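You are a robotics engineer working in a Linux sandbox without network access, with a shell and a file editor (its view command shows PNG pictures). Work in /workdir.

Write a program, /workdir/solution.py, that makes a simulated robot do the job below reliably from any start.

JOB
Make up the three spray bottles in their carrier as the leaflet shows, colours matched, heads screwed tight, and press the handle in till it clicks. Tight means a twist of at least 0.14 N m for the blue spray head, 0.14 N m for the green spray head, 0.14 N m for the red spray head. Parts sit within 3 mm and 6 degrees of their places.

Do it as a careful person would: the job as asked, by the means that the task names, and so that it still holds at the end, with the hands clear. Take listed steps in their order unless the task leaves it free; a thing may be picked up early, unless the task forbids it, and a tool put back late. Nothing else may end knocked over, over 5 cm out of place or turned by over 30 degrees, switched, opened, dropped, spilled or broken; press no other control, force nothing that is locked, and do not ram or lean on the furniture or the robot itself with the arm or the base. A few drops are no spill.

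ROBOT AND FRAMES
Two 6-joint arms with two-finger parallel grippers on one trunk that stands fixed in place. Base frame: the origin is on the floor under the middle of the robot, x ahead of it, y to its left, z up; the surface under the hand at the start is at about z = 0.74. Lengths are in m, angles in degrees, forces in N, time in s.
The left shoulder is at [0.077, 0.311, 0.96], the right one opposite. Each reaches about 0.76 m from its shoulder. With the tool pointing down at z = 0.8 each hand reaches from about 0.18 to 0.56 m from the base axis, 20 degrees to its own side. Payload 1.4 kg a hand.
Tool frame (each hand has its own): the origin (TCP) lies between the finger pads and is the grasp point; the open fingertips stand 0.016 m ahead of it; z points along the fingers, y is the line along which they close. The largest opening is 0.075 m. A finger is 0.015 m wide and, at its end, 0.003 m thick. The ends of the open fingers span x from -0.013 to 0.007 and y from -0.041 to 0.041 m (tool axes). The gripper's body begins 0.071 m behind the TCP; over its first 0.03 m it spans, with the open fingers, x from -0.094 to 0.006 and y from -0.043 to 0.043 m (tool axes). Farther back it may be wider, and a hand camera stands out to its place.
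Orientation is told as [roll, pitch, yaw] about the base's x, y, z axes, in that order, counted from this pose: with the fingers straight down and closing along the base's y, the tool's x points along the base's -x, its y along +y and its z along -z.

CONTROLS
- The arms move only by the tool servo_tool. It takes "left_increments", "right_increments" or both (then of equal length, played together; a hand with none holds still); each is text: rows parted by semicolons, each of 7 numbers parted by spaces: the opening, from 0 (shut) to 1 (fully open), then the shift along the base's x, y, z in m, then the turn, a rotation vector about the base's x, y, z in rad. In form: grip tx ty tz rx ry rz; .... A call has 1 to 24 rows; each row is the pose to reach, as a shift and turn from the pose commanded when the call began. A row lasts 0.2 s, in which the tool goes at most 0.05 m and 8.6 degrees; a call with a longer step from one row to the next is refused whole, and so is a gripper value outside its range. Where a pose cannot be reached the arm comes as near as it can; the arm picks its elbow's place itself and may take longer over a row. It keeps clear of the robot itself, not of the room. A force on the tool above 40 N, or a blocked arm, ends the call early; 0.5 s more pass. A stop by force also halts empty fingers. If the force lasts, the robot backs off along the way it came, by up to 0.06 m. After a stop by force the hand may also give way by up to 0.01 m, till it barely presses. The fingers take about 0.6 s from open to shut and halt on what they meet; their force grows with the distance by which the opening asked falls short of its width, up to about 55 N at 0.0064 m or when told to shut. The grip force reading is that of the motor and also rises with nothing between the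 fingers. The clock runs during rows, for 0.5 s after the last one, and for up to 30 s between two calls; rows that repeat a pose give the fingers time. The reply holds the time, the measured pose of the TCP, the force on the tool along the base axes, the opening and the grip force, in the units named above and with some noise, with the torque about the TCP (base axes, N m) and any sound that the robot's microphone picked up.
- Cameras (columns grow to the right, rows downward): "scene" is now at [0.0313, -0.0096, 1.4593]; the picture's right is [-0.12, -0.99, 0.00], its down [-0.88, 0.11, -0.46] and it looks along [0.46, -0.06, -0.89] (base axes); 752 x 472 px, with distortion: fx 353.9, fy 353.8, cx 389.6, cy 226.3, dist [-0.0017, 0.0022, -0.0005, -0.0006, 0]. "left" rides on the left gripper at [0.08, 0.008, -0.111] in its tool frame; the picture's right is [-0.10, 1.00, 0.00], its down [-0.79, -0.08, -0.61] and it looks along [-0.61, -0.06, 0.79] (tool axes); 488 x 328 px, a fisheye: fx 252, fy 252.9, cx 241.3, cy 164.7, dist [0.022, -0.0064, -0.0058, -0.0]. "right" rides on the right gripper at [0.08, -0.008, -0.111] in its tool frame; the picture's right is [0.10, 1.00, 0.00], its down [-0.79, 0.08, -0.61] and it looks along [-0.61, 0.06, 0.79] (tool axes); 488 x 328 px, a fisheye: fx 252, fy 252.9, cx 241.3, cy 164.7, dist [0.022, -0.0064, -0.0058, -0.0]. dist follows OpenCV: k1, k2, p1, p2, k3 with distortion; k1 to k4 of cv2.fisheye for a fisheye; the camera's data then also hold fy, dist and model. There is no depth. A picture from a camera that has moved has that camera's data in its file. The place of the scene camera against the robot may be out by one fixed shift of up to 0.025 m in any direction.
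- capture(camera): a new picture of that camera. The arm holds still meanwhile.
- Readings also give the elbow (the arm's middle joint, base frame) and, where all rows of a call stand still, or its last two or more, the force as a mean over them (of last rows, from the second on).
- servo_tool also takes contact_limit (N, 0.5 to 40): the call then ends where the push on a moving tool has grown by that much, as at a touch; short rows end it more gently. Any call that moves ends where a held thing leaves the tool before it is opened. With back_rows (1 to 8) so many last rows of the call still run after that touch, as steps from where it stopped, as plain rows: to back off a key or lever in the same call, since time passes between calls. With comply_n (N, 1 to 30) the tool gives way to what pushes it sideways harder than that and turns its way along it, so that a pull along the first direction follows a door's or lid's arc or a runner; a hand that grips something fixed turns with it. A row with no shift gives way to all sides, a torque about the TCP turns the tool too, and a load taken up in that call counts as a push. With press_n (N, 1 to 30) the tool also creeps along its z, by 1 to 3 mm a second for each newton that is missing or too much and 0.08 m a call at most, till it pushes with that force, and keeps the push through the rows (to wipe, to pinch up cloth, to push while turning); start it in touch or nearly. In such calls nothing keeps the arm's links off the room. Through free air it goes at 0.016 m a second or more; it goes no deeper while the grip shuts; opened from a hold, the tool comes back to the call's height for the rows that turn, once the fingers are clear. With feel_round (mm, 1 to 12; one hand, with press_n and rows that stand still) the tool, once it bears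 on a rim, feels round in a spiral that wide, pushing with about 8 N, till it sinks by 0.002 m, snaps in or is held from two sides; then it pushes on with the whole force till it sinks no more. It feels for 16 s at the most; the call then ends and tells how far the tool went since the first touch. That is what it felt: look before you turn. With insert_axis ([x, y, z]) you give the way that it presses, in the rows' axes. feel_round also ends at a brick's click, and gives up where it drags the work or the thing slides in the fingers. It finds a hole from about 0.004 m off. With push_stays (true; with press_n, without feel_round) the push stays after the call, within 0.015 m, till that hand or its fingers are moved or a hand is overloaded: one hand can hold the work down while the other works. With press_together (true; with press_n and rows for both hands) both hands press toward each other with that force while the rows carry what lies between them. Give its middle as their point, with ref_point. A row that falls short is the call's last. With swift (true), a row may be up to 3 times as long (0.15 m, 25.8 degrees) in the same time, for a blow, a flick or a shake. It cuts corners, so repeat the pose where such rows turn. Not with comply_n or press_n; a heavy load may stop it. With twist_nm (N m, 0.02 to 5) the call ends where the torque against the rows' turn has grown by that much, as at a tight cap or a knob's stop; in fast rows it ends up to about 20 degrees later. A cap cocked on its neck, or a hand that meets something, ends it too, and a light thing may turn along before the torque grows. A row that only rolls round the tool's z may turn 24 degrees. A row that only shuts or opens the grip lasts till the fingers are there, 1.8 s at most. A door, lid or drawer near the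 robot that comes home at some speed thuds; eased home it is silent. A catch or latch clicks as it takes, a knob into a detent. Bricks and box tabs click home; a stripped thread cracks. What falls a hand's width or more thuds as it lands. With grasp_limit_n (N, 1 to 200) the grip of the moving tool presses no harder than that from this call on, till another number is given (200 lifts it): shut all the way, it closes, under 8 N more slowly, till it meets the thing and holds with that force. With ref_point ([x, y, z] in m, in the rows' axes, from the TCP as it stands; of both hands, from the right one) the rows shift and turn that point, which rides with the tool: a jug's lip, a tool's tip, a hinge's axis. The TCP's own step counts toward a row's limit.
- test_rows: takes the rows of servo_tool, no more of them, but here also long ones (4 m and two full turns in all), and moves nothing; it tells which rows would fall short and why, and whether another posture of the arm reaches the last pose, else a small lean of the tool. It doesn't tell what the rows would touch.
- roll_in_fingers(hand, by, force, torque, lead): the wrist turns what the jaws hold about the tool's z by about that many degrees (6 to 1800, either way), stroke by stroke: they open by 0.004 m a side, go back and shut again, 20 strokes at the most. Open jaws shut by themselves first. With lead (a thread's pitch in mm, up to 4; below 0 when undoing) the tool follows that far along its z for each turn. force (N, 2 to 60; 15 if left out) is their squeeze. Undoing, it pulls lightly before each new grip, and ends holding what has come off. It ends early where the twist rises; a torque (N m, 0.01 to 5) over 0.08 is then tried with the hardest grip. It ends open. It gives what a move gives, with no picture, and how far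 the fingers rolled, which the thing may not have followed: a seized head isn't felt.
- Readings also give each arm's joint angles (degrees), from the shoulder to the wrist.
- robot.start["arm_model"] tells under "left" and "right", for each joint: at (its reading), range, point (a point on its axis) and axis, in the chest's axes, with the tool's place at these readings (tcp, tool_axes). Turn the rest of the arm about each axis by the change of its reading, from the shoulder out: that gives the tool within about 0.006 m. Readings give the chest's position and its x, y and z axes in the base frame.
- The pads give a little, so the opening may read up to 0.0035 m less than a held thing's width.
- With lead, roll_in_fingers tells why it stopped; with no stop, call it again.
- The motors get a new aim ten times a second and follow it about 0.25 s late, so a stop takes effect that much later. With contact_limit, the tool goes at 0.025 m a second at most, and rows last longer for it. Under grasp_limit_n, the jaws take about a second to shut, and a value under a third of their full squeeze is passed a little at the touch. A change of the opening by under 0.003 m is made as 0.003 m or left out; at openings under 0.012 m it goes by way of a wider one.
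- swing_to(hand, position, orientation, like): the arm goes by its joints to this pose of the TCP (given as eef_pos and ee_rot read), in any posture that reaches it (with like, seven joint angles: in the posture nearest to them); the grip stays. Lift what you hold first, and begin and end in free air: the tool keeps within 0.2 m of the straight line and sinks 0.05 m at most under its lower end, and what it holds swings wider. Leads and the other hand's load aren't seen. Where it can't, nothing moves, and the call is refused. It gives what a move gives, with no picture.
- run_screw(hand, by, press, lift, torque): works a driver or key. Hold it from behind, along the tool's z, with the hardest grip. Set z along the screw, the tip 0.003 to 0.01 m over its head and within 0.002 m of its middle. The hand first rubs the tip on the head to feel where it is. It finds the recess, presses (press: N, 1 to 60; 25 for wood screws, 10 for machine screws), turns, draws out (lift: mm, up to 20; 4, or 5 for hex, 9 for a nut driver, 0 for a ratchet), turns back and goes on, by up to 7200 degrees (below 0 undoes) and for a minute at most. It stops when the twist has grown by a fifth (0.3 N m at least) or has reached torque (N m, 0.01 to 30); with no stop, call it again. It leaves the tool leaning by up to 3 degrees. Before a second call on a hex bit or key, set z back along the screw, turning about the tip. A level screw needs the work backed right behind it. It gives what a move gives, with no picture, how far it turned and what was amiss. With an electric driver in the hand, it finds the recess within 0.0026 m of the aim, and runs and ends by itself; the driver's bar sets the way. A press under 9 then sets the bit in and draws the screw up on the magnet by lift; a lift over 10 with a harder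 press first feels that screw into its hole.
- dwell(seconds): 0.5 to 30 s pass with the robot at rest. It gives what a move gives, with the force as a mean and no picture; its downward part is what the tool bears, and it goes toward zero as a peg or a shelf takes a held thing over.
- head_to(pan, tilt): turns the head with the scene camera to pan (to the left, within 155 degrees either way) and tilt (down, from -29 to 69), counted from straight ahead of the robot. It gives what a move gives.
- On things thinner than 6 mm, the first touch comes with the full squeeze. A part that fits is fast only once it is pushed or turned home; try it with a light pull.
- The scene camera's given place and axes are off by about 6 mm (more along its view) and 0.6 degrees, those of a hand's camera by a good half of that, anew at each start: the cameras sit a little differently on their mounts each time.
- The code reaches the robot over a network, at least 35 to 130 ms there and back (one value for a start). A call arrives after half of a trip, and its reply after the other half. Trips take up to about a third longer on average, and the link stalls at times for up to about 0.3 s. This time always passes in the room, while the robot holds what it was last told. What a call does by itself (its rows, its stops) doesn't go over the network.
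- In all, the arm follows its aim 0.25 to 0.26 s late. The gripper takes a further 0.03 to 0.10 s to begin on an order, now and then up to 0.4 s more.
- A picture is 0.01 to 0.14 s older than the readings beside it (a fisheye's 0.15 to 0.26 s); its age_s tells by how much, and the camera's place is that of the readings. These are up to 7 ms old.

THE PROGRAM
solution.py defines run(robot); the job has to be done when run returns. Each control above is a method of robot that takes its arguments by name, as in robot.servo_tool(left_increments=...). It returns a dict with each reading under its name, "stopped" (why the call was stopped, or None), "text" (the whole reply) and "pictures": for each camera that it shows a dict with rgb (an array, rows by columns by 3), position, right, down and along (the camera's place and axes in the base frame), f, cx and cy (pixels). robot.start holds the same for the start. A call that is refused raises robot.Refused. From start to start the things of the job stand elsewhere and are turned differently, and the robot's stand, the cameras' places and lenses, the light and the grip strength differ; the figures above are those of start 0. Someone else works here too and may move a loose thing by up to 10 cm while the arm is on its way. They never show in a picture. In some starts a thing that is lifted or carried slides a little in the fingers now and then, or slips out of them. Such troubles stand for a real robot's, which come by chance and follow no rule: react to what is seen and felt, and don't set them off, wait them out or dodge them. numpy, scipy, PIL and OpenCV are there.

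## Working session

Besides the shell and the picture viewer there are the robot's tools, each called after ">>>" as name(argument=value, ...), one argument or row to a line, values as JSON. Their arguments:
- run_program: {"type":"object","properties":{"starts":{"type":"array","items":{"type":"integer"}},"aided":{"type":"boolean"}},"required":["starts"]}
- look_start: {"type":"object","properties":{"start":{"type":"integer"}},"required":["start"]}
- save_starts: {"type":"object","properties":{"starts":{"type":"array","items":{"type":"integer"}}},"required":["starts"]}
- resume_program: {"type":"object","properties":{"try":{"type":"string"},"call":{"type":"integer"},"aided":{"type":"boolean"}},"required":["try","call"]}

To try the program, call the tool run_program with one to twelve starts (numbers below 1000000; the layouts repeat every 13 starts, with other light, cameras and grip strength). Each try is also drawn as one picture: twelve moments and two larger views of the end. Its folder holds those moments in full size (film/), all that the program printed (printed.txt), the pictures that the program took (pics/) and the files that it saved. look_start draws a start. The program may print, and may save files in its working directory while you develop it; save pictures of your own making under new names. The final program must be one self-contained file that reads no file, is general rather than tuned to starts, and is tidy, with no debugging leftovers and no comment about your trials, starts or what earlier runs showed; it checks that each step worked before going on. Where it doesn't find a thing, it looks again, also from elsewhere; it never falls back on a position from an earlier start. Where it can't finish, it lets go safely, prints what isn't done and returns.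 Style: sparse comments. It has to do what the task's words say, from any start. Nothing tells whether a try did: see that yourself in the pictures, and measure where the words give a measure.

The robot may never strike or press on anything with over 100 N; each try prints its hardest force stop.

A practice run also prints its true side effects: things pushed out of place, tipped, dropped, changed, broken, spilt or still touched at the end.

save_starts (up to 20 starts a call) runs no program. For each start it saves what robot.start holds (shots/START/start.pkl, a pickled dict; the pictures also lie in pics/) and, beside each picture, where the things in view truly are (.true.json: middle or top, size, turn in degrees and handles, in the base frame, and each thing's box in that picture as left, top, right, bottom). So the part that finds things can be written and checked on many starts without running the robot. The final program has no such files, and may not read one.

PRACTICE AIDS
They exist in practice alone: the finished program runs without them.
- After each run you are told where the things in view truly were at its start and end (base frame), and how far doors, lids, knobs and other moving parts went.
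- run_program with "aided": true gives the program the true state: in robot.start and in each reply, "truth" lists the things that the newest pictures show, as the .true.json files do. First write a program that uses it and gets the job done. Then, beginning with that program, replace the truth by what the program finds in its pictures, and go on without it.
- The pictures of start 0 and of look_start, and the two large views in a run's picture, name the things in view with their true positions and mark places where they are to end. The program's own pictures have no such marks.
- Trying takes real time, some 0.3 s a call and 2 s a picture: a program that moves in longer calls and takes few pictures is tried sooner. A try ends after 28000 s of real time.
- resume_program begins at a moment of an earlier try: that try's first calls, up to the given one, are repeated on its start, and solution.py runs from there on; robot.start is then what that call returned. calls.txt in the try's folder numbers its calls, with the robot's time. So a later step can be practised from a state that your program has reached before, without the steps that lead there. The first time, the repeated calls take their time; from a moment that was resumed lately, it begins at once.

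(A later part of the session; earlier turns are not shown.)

```bash
cd /workdir/dev; cat src/60_cell.py src/80_handling.py
```

```text
# ---------------------------------------------------------------- moving and looking

PARK = np.array([-50, -20, 108, 68, 90, -20.])
HEAD_AIM = (0, 56)
STRAIN_LEFT = np.array([.7, 1, .7, 0, .6, .4])  # the share of a joint's load that a stop leaves in its command


def row_sizes(poses):
    """Each step between tool poses as a share of the longest step that a row may take."""
    turned = ((poses[1:, :3, :3] * poses[:-1, :3, :3]).sum((1, 2)) - 1) / 2
    return np.maximum(norm(np.diff(poses[:, :3, 3], axis=0)) / .05, np.arccos(np.clip(turned, -1, 1)) / (8.6 * DEG))


class Cell:
    """The robot and what it knows of the things round it."""

    def __init__(self, robot):
        self.robot = robot
        self.arms = [Arm(side, robot.start) for side in ('left', 'right')]
        self.things = [Thing('trunk', 'fixture', TRUNK, pose=np.eye(4))]
        self.scene_error = np.eye(4)
        self.heard = ''

    def other(self, arm):
        return self.arms[arm is self.arms[0]]

    def known(self, *skipped):
        return [t for t in self.things if t.pose is not None and t not in skipped]

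    def holder(self, thing):
        return next((arm for arm in self.arms if arm.held is thing), None)

    def note(self, guess):
        guess.thing.move(guess.pose)
        arm = self.holder(guess.thing)
        if arm:
            arm.hold = inv(arm.pose) @ guess.pose

    def resting(self, *skipped):
        return self.known(*skipped, *(arm.held for arm in self.arms))

    def call(self, name, **options):
        try:
            reply = getattr(self.robot, name)(**options)
        except self.robot.Refused as refusal:
            raise Trouble(f'{name} was refused: {refusal}')
        self.heard += str(reply.get('heard', ''))
        for arm in self.arms if 't' in reply else ():
            arm.update(reply)
            if arm.held:
                arm.held.pose = arm.pose @ arm.hold
        return reply

    def send(self, arm, aims, **options):
        """Plays joint aims (as readings), one a row. Returns why the arm stopped short, if it did."""
        aims = [arm.solve(arm.command, arm.base), *aims]
        if not np.isfinite(aims).all():
            raise Trouble(f'the {arm.side} hand cannot reach that far')
        sizes = row_sizes(arm.links(np.array(aims), arm.base)[5])
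        aims = np.vstack([np.linspace(a, b, 2 + int(size * 1.03))[1:] for a, b, size in zip(aims, aims[1:], sizes)])
        poses = arm.links(aims, arm.base)[5]
        while len(poses):
            count = 24 if len(poses) <= 24 and row_sizes(poses).sum() < 19 else min(18, len(poses) - 6)
            part, poses = poses[:count], poses[count:]
            turns = Rotation.from_matrix(part[:, :3, :3] @ arm.command[:3, :3].T).as_rotvec()
            rows = np.c_[np.full(len(part), min(1, arm.jaws / FULL_OPENING)), part[:, :3, 3] - arm.command[:3, 3], turns]
            text = '; '.join(' '.join(f'{value:.5f}' for value in row) for row in rows)
            reply = self.call('servo_tool', **{arm.side + '_increments': text}, **options)
            arm.command = part[-1]
            stop = reply['stopped'] or next((key for key in reply if 'out of reach' in key), None)
            if stop:
                arm.command = read_pose(reply, arm.side)
                return stop
        return None

    def follow(self, arm, path, pace=1.0, rest=2, push=None, **options):
        """Runs along a path of joint values, leading each joint by its friction and by the give under a push.

        push is a downward force (N) and the point of the tool that bears it."""
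        path = np.vstack([np.linspace(a, b, 2 + int(travel(a, b) / 2))[:-1] for a, b in zip(path, path[1:])] + [path[-1]])
        effort = np.maximum(row_sizes(arm.tool(path)) / .87, abs(np.diff(path, axis=0)).max(1) / 12)
        effort = np.r_[0, np.cumsum(effort + 1e-9)] / pace
        speeds = np.ones(1)
        while speeds.sum() < effort[-1]:
            rank = np.arange(len(speeds) + 1)
            speeds = np.minimum(1, np.minimum(.5 * (rank + 1), .3 * (len(rank) - rank)))
        marks = np.cumsum(speeds) / speeds.sum() * effort[-1]
        steps = np.array([np.interp(marks, effort, column) for column in path.T]).T
        aims, last = [], path[0]
        for q in steps:
            moving = abs(q - last) > .04
            way = np.where(moving, np.sign(q - last), arm.way)
            arm.lag, arm.way, last = arm.lag + LEAD * (way - arm.way), way, np.where(moving, q, last)
            give = arm.levers(q, push[1])[:, 2] * push[0] * (1 / STIFFNESS + SAG) if push else 0
            aims.append(arm.readings_for(q) + arm.lag - give)
        stop = self.send(arm, aims + aims[-1:] * rest, **options)
        if stop:
            arm.lag, arm.way = np.zeros(6), np.zeros(6)
            if push:
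                strain = arm.levers(arm.q, np.zeros(3)) @ np.r_[arm.force, arm.torque] / STIFFNESS * STRAIN_LEFT
                arm.command = arm.links(arm.readings - strain, arm.base)[5]
            return stop
        for q in path:
            arm.play = np.where(abs(q - path[-1]) > .5, np.sign(q - path[-1]) * PLAY, arm.play)
        if rest and not push:
            arm.lag = np.clip(aims[-1] - arm.readings - arm.play, -1.2, 1.2)
        return None

    def gap_at(self, arm, q, opening, cap=.03):
        other = self.other(arm)
        balls, others = arm.balls(q, opening), other.balls(other.q, other.opening)
        if arm.held:
            balls = np.concatenate([balls, moved(arm.tool(q) @ arm.hold, skin_balls(arm.held))], -2)
        gap = clearance(balls, self.known(arm.held), cap)
        near = (cdist(balls[:, ::5, :3].reshape(-1, 3), others[::4, :3]).reshape(len(q), -1) < .16).any(1)
        gap[near] = np.minimum(gap[near], separation(padded(balls[near]), padded(others)))
        return np.min([gap, *((travel(q, bad) - 4) * MM for bad in arm.refused[-3:])], 0)

    def route(self, arm, goal, width, margins=(.018, .007)):
        for margin in margins:
            path = find_route(arm, goal, lambda q: self.gap_at(arm, q, width, margin + .002), margin)
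            if path is not None:
                return path
        return None

    def run_route(self, arm, path, opening, rest):
        if not arm.held:
            arm.jaws = opening
        arm.anchor()
        stop = self.follow(arm, path, .8 if arm.held else 1, rest)
        if stop:
            dense = np.vstack([np.linspace(a, b, 2 + int(travel(a, b))) for a, b in zip(path, path[1:])])
            arm.refused.append(dense[min(np.argmin(travel(dense, arm.q)) + 10, len(dense) - 1)])
            raise (OutOfBounds if 'out of reach' in stop else Trouble)(f'the {arm.side} arm stopped on its way: {stop}')

    def go(self, arm, goal, opening=FULL_OPENING, rest=4, **options):
        """Moves through free air to these joint values."""
        path = self.route(arm, goal, arm.opening if arm.held else max(opening, arm.opening), **options)
        if path is None:
            raise Trouble(f'the {arm.side} arm has no free way')
        self.run_route(arm, path, opening, rest)

    def slide(self, arm, goal, pace=.3, **options):
        """Moves the tool in a straight line. Returns why it stopped short, if it did."""
        start = arm.pose
        change = twist_of(inv(start) @ goal)
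        count = 2 + int(norm(change[:3]) / .01 + norm(change[3:]) / .06)
        path = arm.solve(np.array([start @ pose_of(change * part) for part in np.linspace(0, 1, count)]))
        if (arm.freedom(path[1:]) < min(-1.5, arm.freedom(path[0]))).any() or abs(np.diff(path, axis=0)).max() > 30:
            raise Trouble(f'the {arm.side} hand cannot reach that far')
        return self.follow(arm, path, pace, **options)

    def settle(self, arm, goal, point=None, tolerance=.0005):
        """Brings the tool to a pose, and with care a point (base frame) that is to ride with it."""
        point = goal[:3, 3] if point is None else point
        local = apply(inv(goal), point)
        for attempt in range(5):
            miss = point - apply(arm.pose, local)[0]
            if attempt > 1 and norm(miss) > .007:
                raise Trouble(f'the {arm.side} arm is held up')
            turned = norm(twist_of(inv(arm.pose) @ goal)[3:]) / DEG
            if norm(miss * [1, 1, .4]) < tolerance and turned < .9:
                break
            stop = self.slide(arm, goal if turned > .7 else shift(*miss) @ arm.pose)
            if stop:
                raise Trouble(f'the {arm.side} hand met something: {stop}')

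    def withdraw(self, arm, tool):
        """Draws the hand back from a pose, along the straight way that leaves it most room."""
        ways = grid((.05, .035, .02, 0), (0, .02, .045), (0, -.03, .03), (0, -15, 15))
        back, up, aside, pitch = ways[:, :, None] * np.linspace(.15, 1, 9)
        paths = arm.solve(shift(z=up) @ tool @ shift(aside, 0, -back) @ ry(pitch))
        good = (arm.freedom(paths) > min(1, arm.freedom(arm.q))).all(1) & (abs(paths - arm.q) < 45).all((1, 2))
        if good.any():
            gaps = self.gap_at(arm, paths[good].reshape(-1, 6), arm.opening, .02).reshape(-1, 9)
            detour = norm((ways.T - [.05, 0, 0, 0]) * [1, 1, 1, .002])[good]
            best = np.argmax(np.minimum(gaps.min(1), .005) * 4 + gaps.mean(1) + gaps[:, -1] - .06 * detour)
            arm.anchor()
            self.follow(arm, np.vstack([arm.q, paths[good][best]]), .4, 3)

    def set_jaws(self, arm, opening, force=None):
        arm.jaws = opening
        options = {} if force is None else {'grasp_limit_n': force}
        self.send(arm, [arm.solve(arm.command, arm.base)] * (4 if force else 2), **options)

    def park(self, *arms):
        for arm in arms:
            if travel(arm.q, PARK) > 8:
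                self.go(arm, PARK, arm.jaws, rest=0)

    def snap(self, arm=None):
        """A view from a hand's camera, or from the scene camera."""
        name = arm.side if arm else 'scene'
        picture = self.call('capture', camera=name)['pictures'][name]
        balls = np.vstack([each.balls(each.q, each.opening) for each in self.arms])
        if arm:
            return View(picture, arm.pose @ arm.mount, HAND_VIEW_NOISE, balls)
        return View(picture, self.scene_error @ picture_pose(picture), SCENE_VIEW_NOISE, balls)

    def look(self, arm, points, seen=(), skipped=(), avoid=()):
        """The view of these points that adds most to the views seen; the arm keeps clear of the balls to avoid."""
        middle, other = points.mean(0), self.other(arm)
        q = viewpoints(arm, middle, (.17, .22, .29, .38, .5))
        eyes = (arm.tool(q) @ arm.mount)[:, :3, 3]
        scene, balls = [(t.shape, t.pose) for t in self.known(*skipped)], other.balls(other.q, other.opening)
        share = np.mean([in_sight(point, eyes, scene, balls) for point in points], 0)
        known = 3 * np.eye(3) + sum(told(view.pose[:3, 3] - middle) for view in seen)
        cost = travel(q, arm.q) / 300 - np.log(np.linalg.det(known + told(eyes - middle) * share[:, None, None] ** 2))
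        cost[share <= .3 * share.max(initial=0)] = np.inf
        width, failures = arm.opening if arm.held else FULL_OPENING, 0
        for some in np.array_split(cheapest(cost, 400), 20):
            some = some[self.gap_at(arm, q[some], width) > .022] if len(some) else some
            for goal in q[some]:
                if all(separation(arm.balls(goal, width), keep) > .025 for keep in avoid) and failures < 4:
                    path = self.route(arm, goal, width)
                    failures += path is None
                    if path is not None:
                        try:
                            self.run_route(arm, path, FULL_OPENING, 4)
                            return self.snap(arm)
                        except OutOfBounds:
                            failures += 1
        return None


# ---------------------------------------------------------------- taking and placing

GRIP_FORCES = {'bottle': 25, 'ring': 18, 'tube': 20, 'head': 40, 'handle': 45}
# For each kind: its seated height in the frame of what takes it; and over that, the heights at which it
# hovers, may first touch and is let go.
SEATS = {'bottle': (0, .052, .035, .0005), 'ring': (.105, .04, .028, .007), 'tube': (.011, .135, .122, .0015),
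         'head': (.123, .037, .0125, -.001), 'handle': (.011, .045, .029, .004)}
PECKS = [(0, 0), *((radius * math.cos(a * DEG), radius * math.sin(a * DEG))
                   for radius, angles in ((1, (0, 120, 240, 60, 180, 300)), (1.8, (30, 150, 270, 90, 210, 330))) for a in angles)]


def seat_pose(thing, seat):
    return seat.pose @ (WELLS[thing.colour] if thing.kind == 'bottle' else shift(z=SEATS[thing.kind][0]))


def turned_like(place, pose):
    """The pose at a place, with the turn about z and the side up that another pose has."""
    local = inv(place) @ pose
    return place @ rz(bearing(local[:3, 0])) @ (np.eye(4) if local[2, 2] > 0 else OTHER_FACE)


class Handling(Survey):
    """Takes parts, passes them on and sets them in their places."""

    def __init__(self, robot):
        super().__init__(robot)
        self.failed = []

    def grudges(self, thing, arm):
        """Extra cost of the grasps that are like those that have failed on a part where it is."""
        poses = GRASPS[thing.kind].poses
        return sum(2.0 * (norm(poses[:, :3, 2] - grip[:3, 2]) < .3) for was, place, by, grip in self.failed
                   if was is thing and by is arm and (self.holder(thing) or norm(place - thing.centre) < .015))

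    def held_guess(self, arm, pitch=0):
        tool = arm.pose
        return Guess(arm.held, tool @ ry(pitch) @ arm.hold, spread((3, .6, 3), (3, 7, 3)), tool)

    def seat_guess(self, seat):
        sigma = spread((6, 6, 2), (.3, .3, 3)) if seat is self.carrier else spread((4, 4, 2), (1.5, 1.5, .5))
        return Guess(seat, seat.pose, sigma)

    def measure_hold(self, arm, views, seat=None):
        """Finds how a part sits in the fingers, and with it where its seat is."""
        best = None
        for pitch in (0, -18, 18, -40, 40):
            guesses = [self.held_guess(arm, pitch)] + ([self.seat_guess(seat)] if seat else [])
            fit(guesses, views, self.known(), .006 if best is None else .015, (7, 5, 4, 3, 2, 2, 2))
            if best is None or guesses[0].score > best[0].score + .03:
                best = guesses
            if best[0].score > .65:
                break
        for guess in best:
            if not guess.borne_out:
                raise Trouble(f'the {guess.thing.name} is not seen where it should be')
        for guess in best:
            self.note(guess)

    def confirm(self, arm, thing, views):
        """Looks once more at a part that the hand is about to take."""
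        sigma = spread((2.5, 2.5, 1.2), (.5, .5, 6)) if thing.seat else spread(2.5, 1.5)
        view = self.snap(arm)
        outline = self.outline(thing, view)
        if outline.share > .3 and outline.match(.007)[0] < .3 * outline.trust:
            raise Trouble(f'the {thing.name} has moved')
        for earlier in views:
            earlier.noise = OTHER_VIEW_NOISE
        guess = fit([Guess(thing, thing.pose, sigma, shift(*thing.centre))], [view, *views], self.known(), .005)[0]
        self.note(guess)

    def close_in(self, arm, thing, index, views=(), force=None, upright=False):
        """Brings a hand round a part and shuts it."""
        grasps = GRASPS[thing.kind]

        def grip():
            return (turned_like(shift(*thing.pose[:3, 3]), thing.pose) if upright else thing.pose) @ grasps.poses[index]

        self.failed.append((thing, thing.centre, arm, grasps.poses[index]))
        self.go(arm, arm.solve(grip() @ APPROACH[-1]), grasps.opening[index])
        self.confirm(arm, thing, views)
        self.settle(arm, grip() @ APPROACH[-1], tolerance=.003)
        touched = self.slide(arm, grip(), contact_limit=9)
        held_up = norm((arm.pose - grip())[:3, 3]) > (.004 if touched else .008)
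        if not held_up:
            if not touched:
                self.settle(arm, grip(), tolerance=.001)
            self.set_jaws(arm, 0, force or GRIP_FORCES[thing.kind])
        if held_up or not -.005 < arm.opening - grasps.width[index] < .004:
            self.let_go(arm, grasps.opening[index])
            raise Trouble(f'the {arm.side} hand did not get hold of the {thing.name}')
        self.failed.pop()
        giver = self.holder(thing)
        if giver:
            giver.held = None
        arm.held, arm.grasp, arm.mishaps = thing, index, 0
        arm.hold = shift(y=-(inv(arm.pose) @ grip())[1, 3]) @ inv(arm.pose) @ grip() @ inv(grasps.closed[index])

    def let_go(self, arm, opening=None):
        opening, tool = opening or GRASPS[arm.held.kind].opening[arm.grasp], arm.pose
        arm.held = None
        self.set_jaws(arm, opening)
        self.withdraw(arm, tool)

    def pick(self, arm, thing, index, views):
        self.park(self.other(arm))
        self.close_in(arm, thing, index, views)
        thing.rested.append(thing.pose)
        stop = self.slide(arm, shift(z=LIFTS[thing.kind]) @ arm.pose, rest=4)
        if stop:
            raise Trouble(f'the {thing.name} could not be lifted: {stop}')
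        self.measure_hold(arm, [self.snap(arm)])

    def observe(self, arm, points, count, skipped, avoid=()):
        """Views of a held part from its own hand and from the other one."""
        views = []
        for _ in range(count):
            views += filter(None, [self.look(self.other(arm), points, views, skipped, avoid)])
        for view in views:
            view.noise = OTHER_VIEW_NOISE
        return [self.snap(arm), *views]

    def hand_over(self, giver, tool, index):
        thing, taker, width = giver.held, self.other(giver), giver.opening
        self.park(taker)
        self.go(giver, giver.solve(tool))
        views = self.observe(giver, marks(thing), 1, [thing])
        self.measure_hold(giver, views)
        self.close_in(taker, thing, index, views)
        self.let_go(giver, min(width + .014, FULL_OPENING))
        self.park(giver)
        self.measure_hold(taker, [self.snap(taker)])

    def put_down(self, arm, path):
        self.park(self.other(arm))
        self.go(arm, arm.solve(path[0] @ inv(arm.hold)))
        with suppress(Trouble):
            self.measure_hold(arm, [self.snap(arm)])
        self.slide(arm, shift(z=.008) @ path[-1] @ inv(arm.hold), contact_limit=10)
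        self.slide(arm, shift(z=-.002) @ path[-1] @ inv(arm.hold), contact_limit=4)
        self.let_go(arm)

    def insert(self, arm, seat, path):
        """Lines a held part up over its seat and lowers it in."""
        thing = arm.held
        _, hover, touch, last = SEATS[thing.kind]

        def at(height, aside=(0, 0)):
            return turned_like(seat_pose(thing, seat) @ shift(*aside, height), path[-1])

        def height():
            return (inv(at(0)) @ thing.pose)[2, 3] * np.sign(path[-1][2, 2])

        def bring(pose, tolerance):
            self.settle(arm, pose @ inv(arm.hold), pose[:3, 3], tolerance)

        self.park(self.other(arm))
        self.go(arm, arm.solve(path[0] @ inv(arm.hold)))
        bring(at(hover), .002)
        self.heard = ''
        tools = arm.solve(at(last) @ inv(arm.hold) @ APPROACH[[0, 2]])
        avoid = [arm.balls(q, arm.opening + .015) for q in tools if np.isfinite(q).all()]
        points = apply(at(0), box((-.008, .008), (-.008, .008), (touch + .003, hover + .006)))
        for _ in range(3):
            self.measure_hold(arm, self.observe(arm, points, 2, [thing, *seat.riders * (seat.kind == 'bottle')], avoid), seat)
            miss = twist_of(inv(at(hover)) @ thing.pose)
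            if norm(miss[:2]) < .006 and norm(miss[3:5]) < 4 * DEG:
                break
            bring(at(hover), .001)
        for peck in PECKS[:13 if thing.kind == 'handle' else 4]:
            aside = np.array(peck) * (.0008 if thing.kind == 'handle' else .0015)
            bring(at(touch + .004, aside), .0005)
            self.slide(arm, at(touch - .007, aside) @ inv(arm.hold), .15, contact_limit=6)
            if height() < touch - .0035:
                self.slide(arm, at(last) @ inv(arm.hold), .3, contact_limit=7)
                if height() < last + .005:
                    return
            self.slide(arm, at(touch + .006, aside) @ inv(arm.hold))
        bring(at(hover), .002)
        raise Trouble(f'the {thing.name} does not go in')

    def check_seated(self, thing, seat, views):
        """Whether a part that was let go sits in its place; if so it rides with its seat from now on."""
        place = turned_like(seat_pose(thing, seat), thing.pose)
        trials = [fit([Guess(thing, pose, spread(4, (5, 5, 5 if thing.kind in ('head', 'handle') else .5))), self.seat_guess(seat)],
                      views, self.known(), .004) for pose in (place, thing.pose)]
        guess, under = max(trials, key=lambda trial: trial[0].score)
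        if not guess.borne_out:
            return False
        if under.borne_out:
            self.note(under)
        self.note(guess)
        miss = twist_of(inv(turned_like(seat_pose(thing, seat), thing.pose)) @ thing.pose)
        if norm(miss[:2]) > .005 or not -.009 < miss[2] < .004 or norm(miss[3:5]) > 7 * DEG:
            return False
        thing.seat = seat
        seat.riders.append(thing)
        return True
```

```bash
cd /workdir/dev; cat src/90_job.py
```

```text
# ---------------------------------------------------------------- the job

TIGHT = .14
THREAD_TURN, THREAD_PITCH, THREAD_DROP = 550, .004, .006
LIGHT_PUSH, FIRM_PUSH = 6, 27
# How far from a shoulder a well may be for easy work, for turning a head and for placing a part.
EASY_REACH, TURNING_REACH, PLACING_REACH = .47, .54, .63
TRAILING = .17  # the length of pull over which the carrier swings in behind a bottle


class Job(Handling):
    last_arm = None

    def entries(self, thing, seat):
        """Poses of a part on its way in, for each turn in which it may go in, and a cost for each."""
        _, hover, _, last = SEATS[thing.kind]
        ways = shift(z=[hover, (hover + last) / 2, last])[None]
        if thing.kind == 'handle':
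            gaps = np.array([30, 150, 270]) * DEG
            sides = np.r_[shift(.11 * np.cos(gaps), .11 * np.sin(gaps), hover), shift(z=[.19])]
            ways = np.concatenate([sides[:, None], ways.repeat(4, 0)], 1)
        turns = STATIONS['ring'] if thing.kind == 'ring' else SPINS
        paths = (seat_pose(thing, seat) @ ways[:, None] @ turns[:, None]).reshape(-1, *ways.shape[1:])
        near = self.resting(thing, seat, self.carrier, *seat.riders * (seat.kind == 'bottle'))
        near = [t for t in near if t.name not in FLOORS]
        paths = paths[clearance(moved(paths, skin_balls(thing)), near).min(1) > .003]
        if thing.kind == 'handle':
            return paths, abs(wrap(2 * (bearing(paths[:, -1, :3, 0]) - bearing(seat.pose[:3, 0])))) / 200
        if thing.kind == 'head':
            outward = bearing((self.carrier.pose @ WELLS[thing.colour] - self.carrier.pose)[:3, 3])
            return paths, (bearing(paths[:, -1, :3, 0]) - outward - THREAD_TURN - 35) % 360 / 300
        return paths, np.zeros(len(paths))

    def plan_pick(self, thing, seat):
        for improvising in ([], self.arms):
            for arm in improvising:
                GRASPS[thing.kind].improvise(arm, thing, self.resting(thing))
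            plan = Plan(self, thing, *self.entries(thing, seat))
            for deep in (False, True):
                cost, arm, index = plan.pick(thing.pose, deep)
                if cost < np.inf:
                    return arm, index
        raise NoWay(f'the {thing.name} is out of reach')

    def advance(self, thing, seat):
        """One step that brings a part nearer to its seat."""
        arm = self.holder(thing)
        if arm is None:
            self.refresh()
            views = self.locate(thing)
            if norm((thing.pose - seat_pose(thing, seat))[:3, 3]) > .02 or not self.check_seated(thing, seat, views):
                arm, index = self.plan_pick(thing, seat)
                self.pick(arm, thing, index, views)
            return
        cost, action, *details = Plan(self, thing, *self.entries(thing, seat)).onward(arm, inv(arm.hold), arm.grasp, deep=True)
        if cost == np.inf:
            raise NoWay(f'there is no way on for the {thing.name}')
        if action == 'hand over':
            return self.hand_over(arm, *details)
        if action == 'put down':
            return self.put_down(arm, *details)
        self.insert(arm, seat, *details)
        self.let_go(arm)
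        views = [self.snap(arm), self.snap(self.other(arm))]
        views[1].noise = OTHER_VIEW_NOISE
        if not self.check_seated(thing, seat, views) and not self.check_seated(thing, seat, self.close_views(thing, seat)):
            raise Trouble(f'the {thing.name} does not sit right')

    def set_down(self, arm):
        cost, _, *details = Plan(self, arm.held).put_down(arm, inv(arm.hold), arm.grasp, lambda rest: 0, 4)
        if cost == np.inf:
            raise NoWay(f'there is no place to set the {arm.held.name} down')
        self.put_down(arm, *details)

    def reach(self, carrier_poses):
        """How far the farthest well is from the shoulder that is nearer to it."""
        wells = apply(carrier_poses, np.array(list(WELLS.values()))[:, :3, 3])[..., :2]
        return np.min([norm(wells - arm.base[:2]) for arm in self.arms], 0).max(-1)

    def towed(self, pin, pull):
        """How the carrier moves as it trails a bottle at pin that is pulled."""
        askew = wrap(bearing(pin - self.carrier.pose[:3, 3]) - bearing(pull))
        angle = 2 * np.arctan(np.tan(askew * DEG / 2) * np.exp(-norm(pull) / TRAILING)) / DEG - askew
        return shift(*(pin + pull).T) @ rz(angle) @ shift(*-pin)

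    def plan_haul(self):
        """The (arm, bottle, grasp, pull) by which the carrier may best be drawn nearer, if there is one."""
        carrier, grasps, options = self.carrier, GRASPS['bottle'], []
        fixed = self.resting(carrier, *carrier.load)
        body = np.vstack([moved(t.pose, skin_balls(t)) for t in (carrier, *carrier.load) if t.kind in ('carrier', 'head')])
        for bottle, way in product((t for t in carrier.riders if t.kind == 'bottle'), range(90, 271, 10)):
            pulls = np.arange(0, .27, .015)[:, None] * rz(way)[:3, 0]
            moves = self.towed(bottle.pose[:3, 3], pulls)
            room = clearance(moved(moves, body), split_floors(fixed)[1], .06)
            depth = (inv(self.bench) @ moves @ carrier.pose)[:, 0, 3]
            clear = np.cumprod((room > min(.012, room[0] - .002)) & (depth > min(-.17, depth[0] - .002)))
            gain = self.reach(carrier.pose) - np.maximum(self.reach(moves @ carrier.pose), EASY_REACH)
            cost = np.where(clear * gain > .02, norm(pulls) * 8 - gain * 100 - room * 40, np.inf)
            options += [(cost[i], bottle, pulls[i], moves[i]) for i in cheapest(cost, 1)]
        best, takings = NO_WAY, {}
        for (cost, bottle, pull, move), arm in product(sorted(options, key=lambda option: option[0])[:16], self.arms):
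            if cost < best[0] and not arm.held:
                tools = (bottle.pose @ grasps.poses)[:, None] @ APPROACH
                if (arm, bottle) not in takings:
                    takings[arm, bottle] = rate(arm, tools, grasps.opening, self.resting(bottle)) + self.grudges(bottle, arm)
                able = cheapest(takings[arm, bottle], 150)
                arrived = [Thing(t.name, t.kind, t.shape, pose=move @ t.pose) for t in (carrier, *carrier.load)
                           if t not in (bottle, *bottle.load)]
                ways = shift(*np.outer(pull, np.linspace(0, 1, 6))) @ tools[able, :1]
                total = cost + takings[arm, bottle][able] + np.maximum(
                    rate(arm, ways, grasps.opening[able], fixed),
                    rate(arm, shift(*pull) @ tools[able], grasps.opening[able], fixed + arrived))
                best = best_of(best, *((total[i], arm, bottle, able[i], pull) for i in cheapest(total, 1)))
        return best[1:] if best[0] < np.inf else None

    def haul(self, arm, bottle, index, pull):
        self.park(self.other(arm))
        self.close_in(arm, bottle, index)
        before, start = bottle.pose, arm.pose
        try:
            self.slide(arm, shift(*pull + [0, 0, .001]) @ start, contact_limit=14)
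        finally:
            bottle.pose = before
            self.carrier.move(self.towed(before[:3, 3], (arm.pose - start)[:3, 3] * [1, 1, 0]) @ self.carrier.pose)
            bottle.move(turned_like(bottle.pose, before))
            self.carrier_moved = True
            self.let_go(arm)
        self.park(arm)
        self.track_carrier(self.snap())
        self.measure_carrier()

    def plan_stroke(self, thing, angle, tilt_cost):
        """The (cost, arm, grasp, angle) of the best stroke toward turning an upright part by an angle."""
        grasps, best = GRASPS[thing.kind], NO_WAY
        obstacles, pose = self.resting(thing), turned_like(shift(*thing.pose[:3, 3]), thing.pose)
        angles = np.sign(angle) * np.unique(np.minimum(np.arange(0, 201, 10), abs(angle)))
        for arm in self.arms:
            able = np.flatnonzero(grasps.firm)
            cost = rate(arm, (pose @ grasps.poses[able])[:, None] @ APPROACH, grasps.opening[able], obstacles)
            toll = grasps.cost + tilt_cost * (1 + grasps.poses[:, 2, 2]) + self.grudges(thing, arm) + (arm is not self.last_arm)
            for turned in angles[1:] if angle else angles:
                able, cost = able[np.isfinite(cost)], cost[np.isfinite(cost)]
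                tools = (pose @ rz(turned) @ shift(z=-.002) @ grasps.poses[able])[:, None] @ APPROACH[[0, 2]]
                cost = np.maximum(cost, rate(arm, tools, grasps.opening[able], obstacles))
                if len(able):
                    total = cost + toll[able] - abs(turned) / 30 - 2 * (turned == angle)
                    best = best_of(best, (total.min(), arm, able[total.argmin()], turned))
        if best[0] == np.inf:
            raise NoWay(f'no hand can turn the {thing.name}')
        return best

    def stroke(self, arm, angle, force, **options):
        """Turns the held part about its upright axis while pressing it down. Returns whether the twist stopped it."""
        thing, tool, rest = arm.held, arm.pose, arm.q
        axis, point = shift(*thing.pose[:3, 3]), arm.hold[:3, 3]
        angles = np.linspace(0, angle, 2 + int(abs(angle) / 4))
        path = arm.solve(axis @ shift(z=angles / 360 * THREAD_PITCH * (thing.kind == 'head')) @ rz(angles) @ inv(axis) @ tool)
        if not (arm.freedom(path) > -1.5).all():
            raise Trouble(f'the {arm.side} hand cannot turn that far')
        stop = None
        for share in (.5, 1) if force > 10 else ():
            stop = stop or self.follow(arm, np.array([rest, rest]), rest=1, push=(force * share, point))
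        stop = stop or self.follow(arm, path, .6, 3, push=(force, point) if force else None, **options)
        if force:
            self.follow(arm, np.array([arm.q if stop else path[-1]] * 2), push=(1, point))
        return 'torque' in (stop or '')

    def regrip(self, arm, thing, index):
        self.park(self.other(arm))
        self.close_in(arm, thing, index, force=200, upright=True)
        self.last_arm = arm

    def stand_up(self, thing, height):
        """Notes that a part which was let go stands upright in the carrier again."""
        place = self.carrier.pose @ (WELLS[thing.colour] if thing.kind == 'head' else np.eye(4))
        thing.pose = turned_like(place @ shift(z=height), thing.pose)

    def inspect(self, thing):
        """Measures a seated part, its seat and the carrier in two close views. Returns its pose over its seat."""
        chain = [self.carrier] + [thing.seat] * (thing.seat is not self.carrier)
        views, best = self.close_views(thing, thing.seat), None
        for angle in sorted(range(-160, 181, 20), key=abs):
            guesses = [*map(self.seat_guess, chain), Guess(thing, thing.pose @ rz(angle), spread(4, (3, 3, 8)))]
            fit(guesses, views, self.known(), .008)
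            if best is None or guesses[-1].score > best[-1].score + .05:
                best = guesses
            if best[-1].score > .62:
                break
        if not any(guess.borne_out for guess in best[:-1]):
            raise Trouble('the carrier is not seen in its place')
        if not best[-1].borne_out:
            thing.lose()
            raise Trouble(f'the {thing.name} has left its place')
        for guess in best:
            if guess.borne_out:
                self.note(guess)
        return inv(seat_pose(thing, thing.seat)) @ thing.pose

    def turn_head(self, head, angle, force, **options):
        """One stroke on a head toward an angle. Returns whether the twist stopped it."""
        _, arm, index, angle = self.plan_stroke(head, angle, 3 if force > LIGHT_PUSH else 1)
        self.regrip(arm, head, index)
        before = bearing(head.pose[:3, 0])
        stalled = self.stroke(arm, angle, force, **options)
        head.turned -= angle + wrap(bearing(head.pose[:3, 0]) - before - angle)
        self.let_go(arm)
        self.stand_up(head, SEATS['head'][0] - THREAD_DROP * min(1, head.turned / THREAD_TURN))
        return stalled

    def screw_on(self, head):
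        """One stroke toward a tight head. It counts as tight when it is down and has twice stood more than the twist asked."""
        left = THREAD_TURN - head.turned
        if left > 110:
            self.turn_head(head, 40 - left, LIGHT_PUSH)
            return
        if head.stalls < 2:
            force, twist = (FIRM_PUSH, TIGHT + .11) if left > -130 else (FIRM_PUSH + 6, TIGHT + .04)
            head.stalls = head.stalls + 1 if self.turn_head(head, -max(left, 0) - 45, force, twist_nm=twist) else 0
        if head.stalls >= 2 or left < -130:
            risen = self.inspect(head)[2, 3] + THREAD_DROP
            head.tight = head.stalls >= 2 and risen < .0027
            if risen >= .0027:
                head.turned, head.stalls = THREAD_TURN * (1 - min(1, risen / THREAD_DROP)), 0
                self.turn_head(head, 60, LIGHT_PUSH)
                raise Trouble(f'the {head.name} has not gone down its thread')

    def off_outward(self, head):
        """How far a head has to turn clockwise for its nozzle to point outward; a little too far counts as below 0."""
        outward = bearing((self.carrier.pose @ WELLS[head.colour] - self.carrier.pose)[:3, 3])
        return (bearing(head.pose[:3, 0]) - outward + 25) % 360 - 25

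    def point_outward(self, head):
        """One stroke that turns a tight head together with its bottle."""
        left = self.off_outward(head)
        self.turn_head(head, -left, 0, twist_nm=TIGHT if left > 0 else TIGHT / 2)
        if abs(self.off_outward(head)) < 4:
            self.inspect(head)

    def off_square(self):
        return wrap(2 * (bearing(self.carrier.pose[:3, 0]) - bearing(self.handle.pose[:3, 0]))) / 2

    def press_handle(self):
        """Turns the handle's bar toward the way that the leaflet shows and, once it is there, presses it home."""
        left = self.off_square()
        _, arm, index, angle = self.plan_stroke(self.handle, left, 2)
        self.regrip(arm, self.handle, index)
        self.stroke(arm, angle + wrap(2 * (self.off_square() - left)) / 2, 0)
        if angle == left:
            rest, point = np.array([arm.q] * 2), apply(arm.hold, np.array([0, 0, .21]))[0]
            for force in (8, 14, 20, 26, 32, 37):
                stop = self.follow(arm, rest, rest=3, push=(force, point))
                self.handle.tight = 'snap' in self.heard
                if stop or self.handle.tight:
                    break
            self.follow(arm, np.array([arm.q] * 2) if stop else rest, push=(1, point))
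        self.let_go(arm)
        self.stand_up(self.handle, SEATS['handle'][0])
        if angle == left and not self.handle.tight:
            raise Trouble('the handle did not click')

    def next_step(self, thing, seat):
        """The step that a part needs next, or None once it is done."""
        fastened = thing.kind in ('head', 'handle')
        if not thing.seat:
            step = partial(self.advance, thing, seat)
        elif fastened and not thing.tight:
            step = partial(self.screw_on, thing) if thing.kind == 'head' else self.press_handle
        elif thing.kind == 'head' and abs(self.off_outward(thing)) > 4:
            step = partial(self.point_outward, thing)
        else:
            return None
        if self.reach(self.carrier.pose) > (TURNING_REACH if fastened else PLACING_REACH):
            plan = self.plan_haul()
            if plan:
                return partial(self.haul, *plan)
        return step

    def recover(self):
        """Takes stock after a step has failed."""
        self.call('dwell', seconds=.5)
        for arm in self.arms:
            if arm.held and arm.held.seat:
                self.let_go(arm)
            elif arm.held and arm.opening < max(.003, GRASPS[arm.held.kind].width[arm.grasp] - .005):
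                arm.held.lose()
                arm.held = None
            arm.mishaps += 1
        self.check_carrier(self.snap())
        for arm in self.arms:
            if arm.held and arm.mishaps > 2:
                with suppress(NoWay):
                    self.set_down(arm)
        self.refresh()

    def persist(self, next_step, thing=None, doubtful=False):
        """Takes steps till there is none left, and takes stock after each one that fails."""
        patience = 8
        for _ in range(60):
            try:
                if doubtful:
                    self.recover()
                    if thing and thing.seat and thing.kind in ('head', 'handle'):
                        self.inspect(thing)
                    doubtful = False
                step = next_step()
                if step is None:
                    return
                step()
            except (Trouble, ValueError) as trouble:
                doubtful, patience = True, patience - (4 if isinstance(trouble, NoWay) else 1)
                if patience <= 0:
                    raise Trouble(trouble)
                print(f'Trying again: {trouble}.')
        raise Trouble('it took too many steps')

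    def complete(self, thing, seat):
        self.persist(partial(self.next_step, thing, seat), thing, doubtful=thing.seat is not None)

    def fit_tube(self, bottle):
        tube = min(self.tubes, key=lambda tube: (tube.seat is not bottle, tube.seat is not None, tube.last_place is not None))
        self.complete(tube, bottle)
        bottle.shape = bottle_shape(bottle.colour, with_tube=True)

    def far_first(self, arm):
        return sorted(COLOURS, key=lambda colour: -norm((self.carrier.pose @ WELLS[colour])[:3, 3] - arm.base))

    def stages(self):
        """The leaflet's steps in their order, each as tasks whose order is free; then a last check."""
        left, right = self.arms
        yield [partial(self.complete, self.bottles[colour], self.carrier) for colour in self.far_first(left)]
        yield [partial(self.complete, self.rings[colour], self.bottles[colour]) for colour in self.far_first(left)]
        yield [partial(self.fit_tube, self.bottles[colour]) for colour in self.far_first(left)]
        heads = [partial(self.complete, self.heads[colour], self.bottles[colour]) for colour in self.far_first(right)]
        yield heads
        yield [partial(self.complete, self.handle, self.carrier)]
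        yield heads

    def make_up(self):
        for tasks in self.stages():
            tasks, spare = list(tasks), len(tasks) + 1
            while tasks:
                task = tasks.pop(0)
                try:
                    task()
                except Trouble as trouble:
                    if not spare:
                        raise
                    print(f'Left for later: {trouble}.')
                    tasks, spare = tasks + [task], spare - 1
                    self.free_hands()

    def free_hands(self):
        """Sets down whatever is held and draws the arms back."""
        def next_step():
            steps = [partial(self.set_down, arm) for arm in self.arms if arm.held]
            steps += [partial(self.park, arm) for arm in self.arms if travel(arm.q, PARK) > 8]
            return steps[0] if steps else None

        self.persist(next_step, doubtful=any(arm.held for arm in self.arms))

    def undone(self):
        return ([f'the {part.name} is not in its place' for part in self.parts if not part.seat]
                + [f'the {part.name} is not fast' for part in (*self.heads.values(), self.handle) if part.seat and not part.tight])


def run(robot):
    job = Job(robot)
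    try:
        job.prepare()
        try:
            job.make_up()
        finally:
            job.free_hands()
    except Trouble as trouble:
        print(f'Stopped: {trouble}.')
    undone = job.undone()
    print('Not done: ' + '; '.join(undone) + '.' if undone else 'Done.')
```

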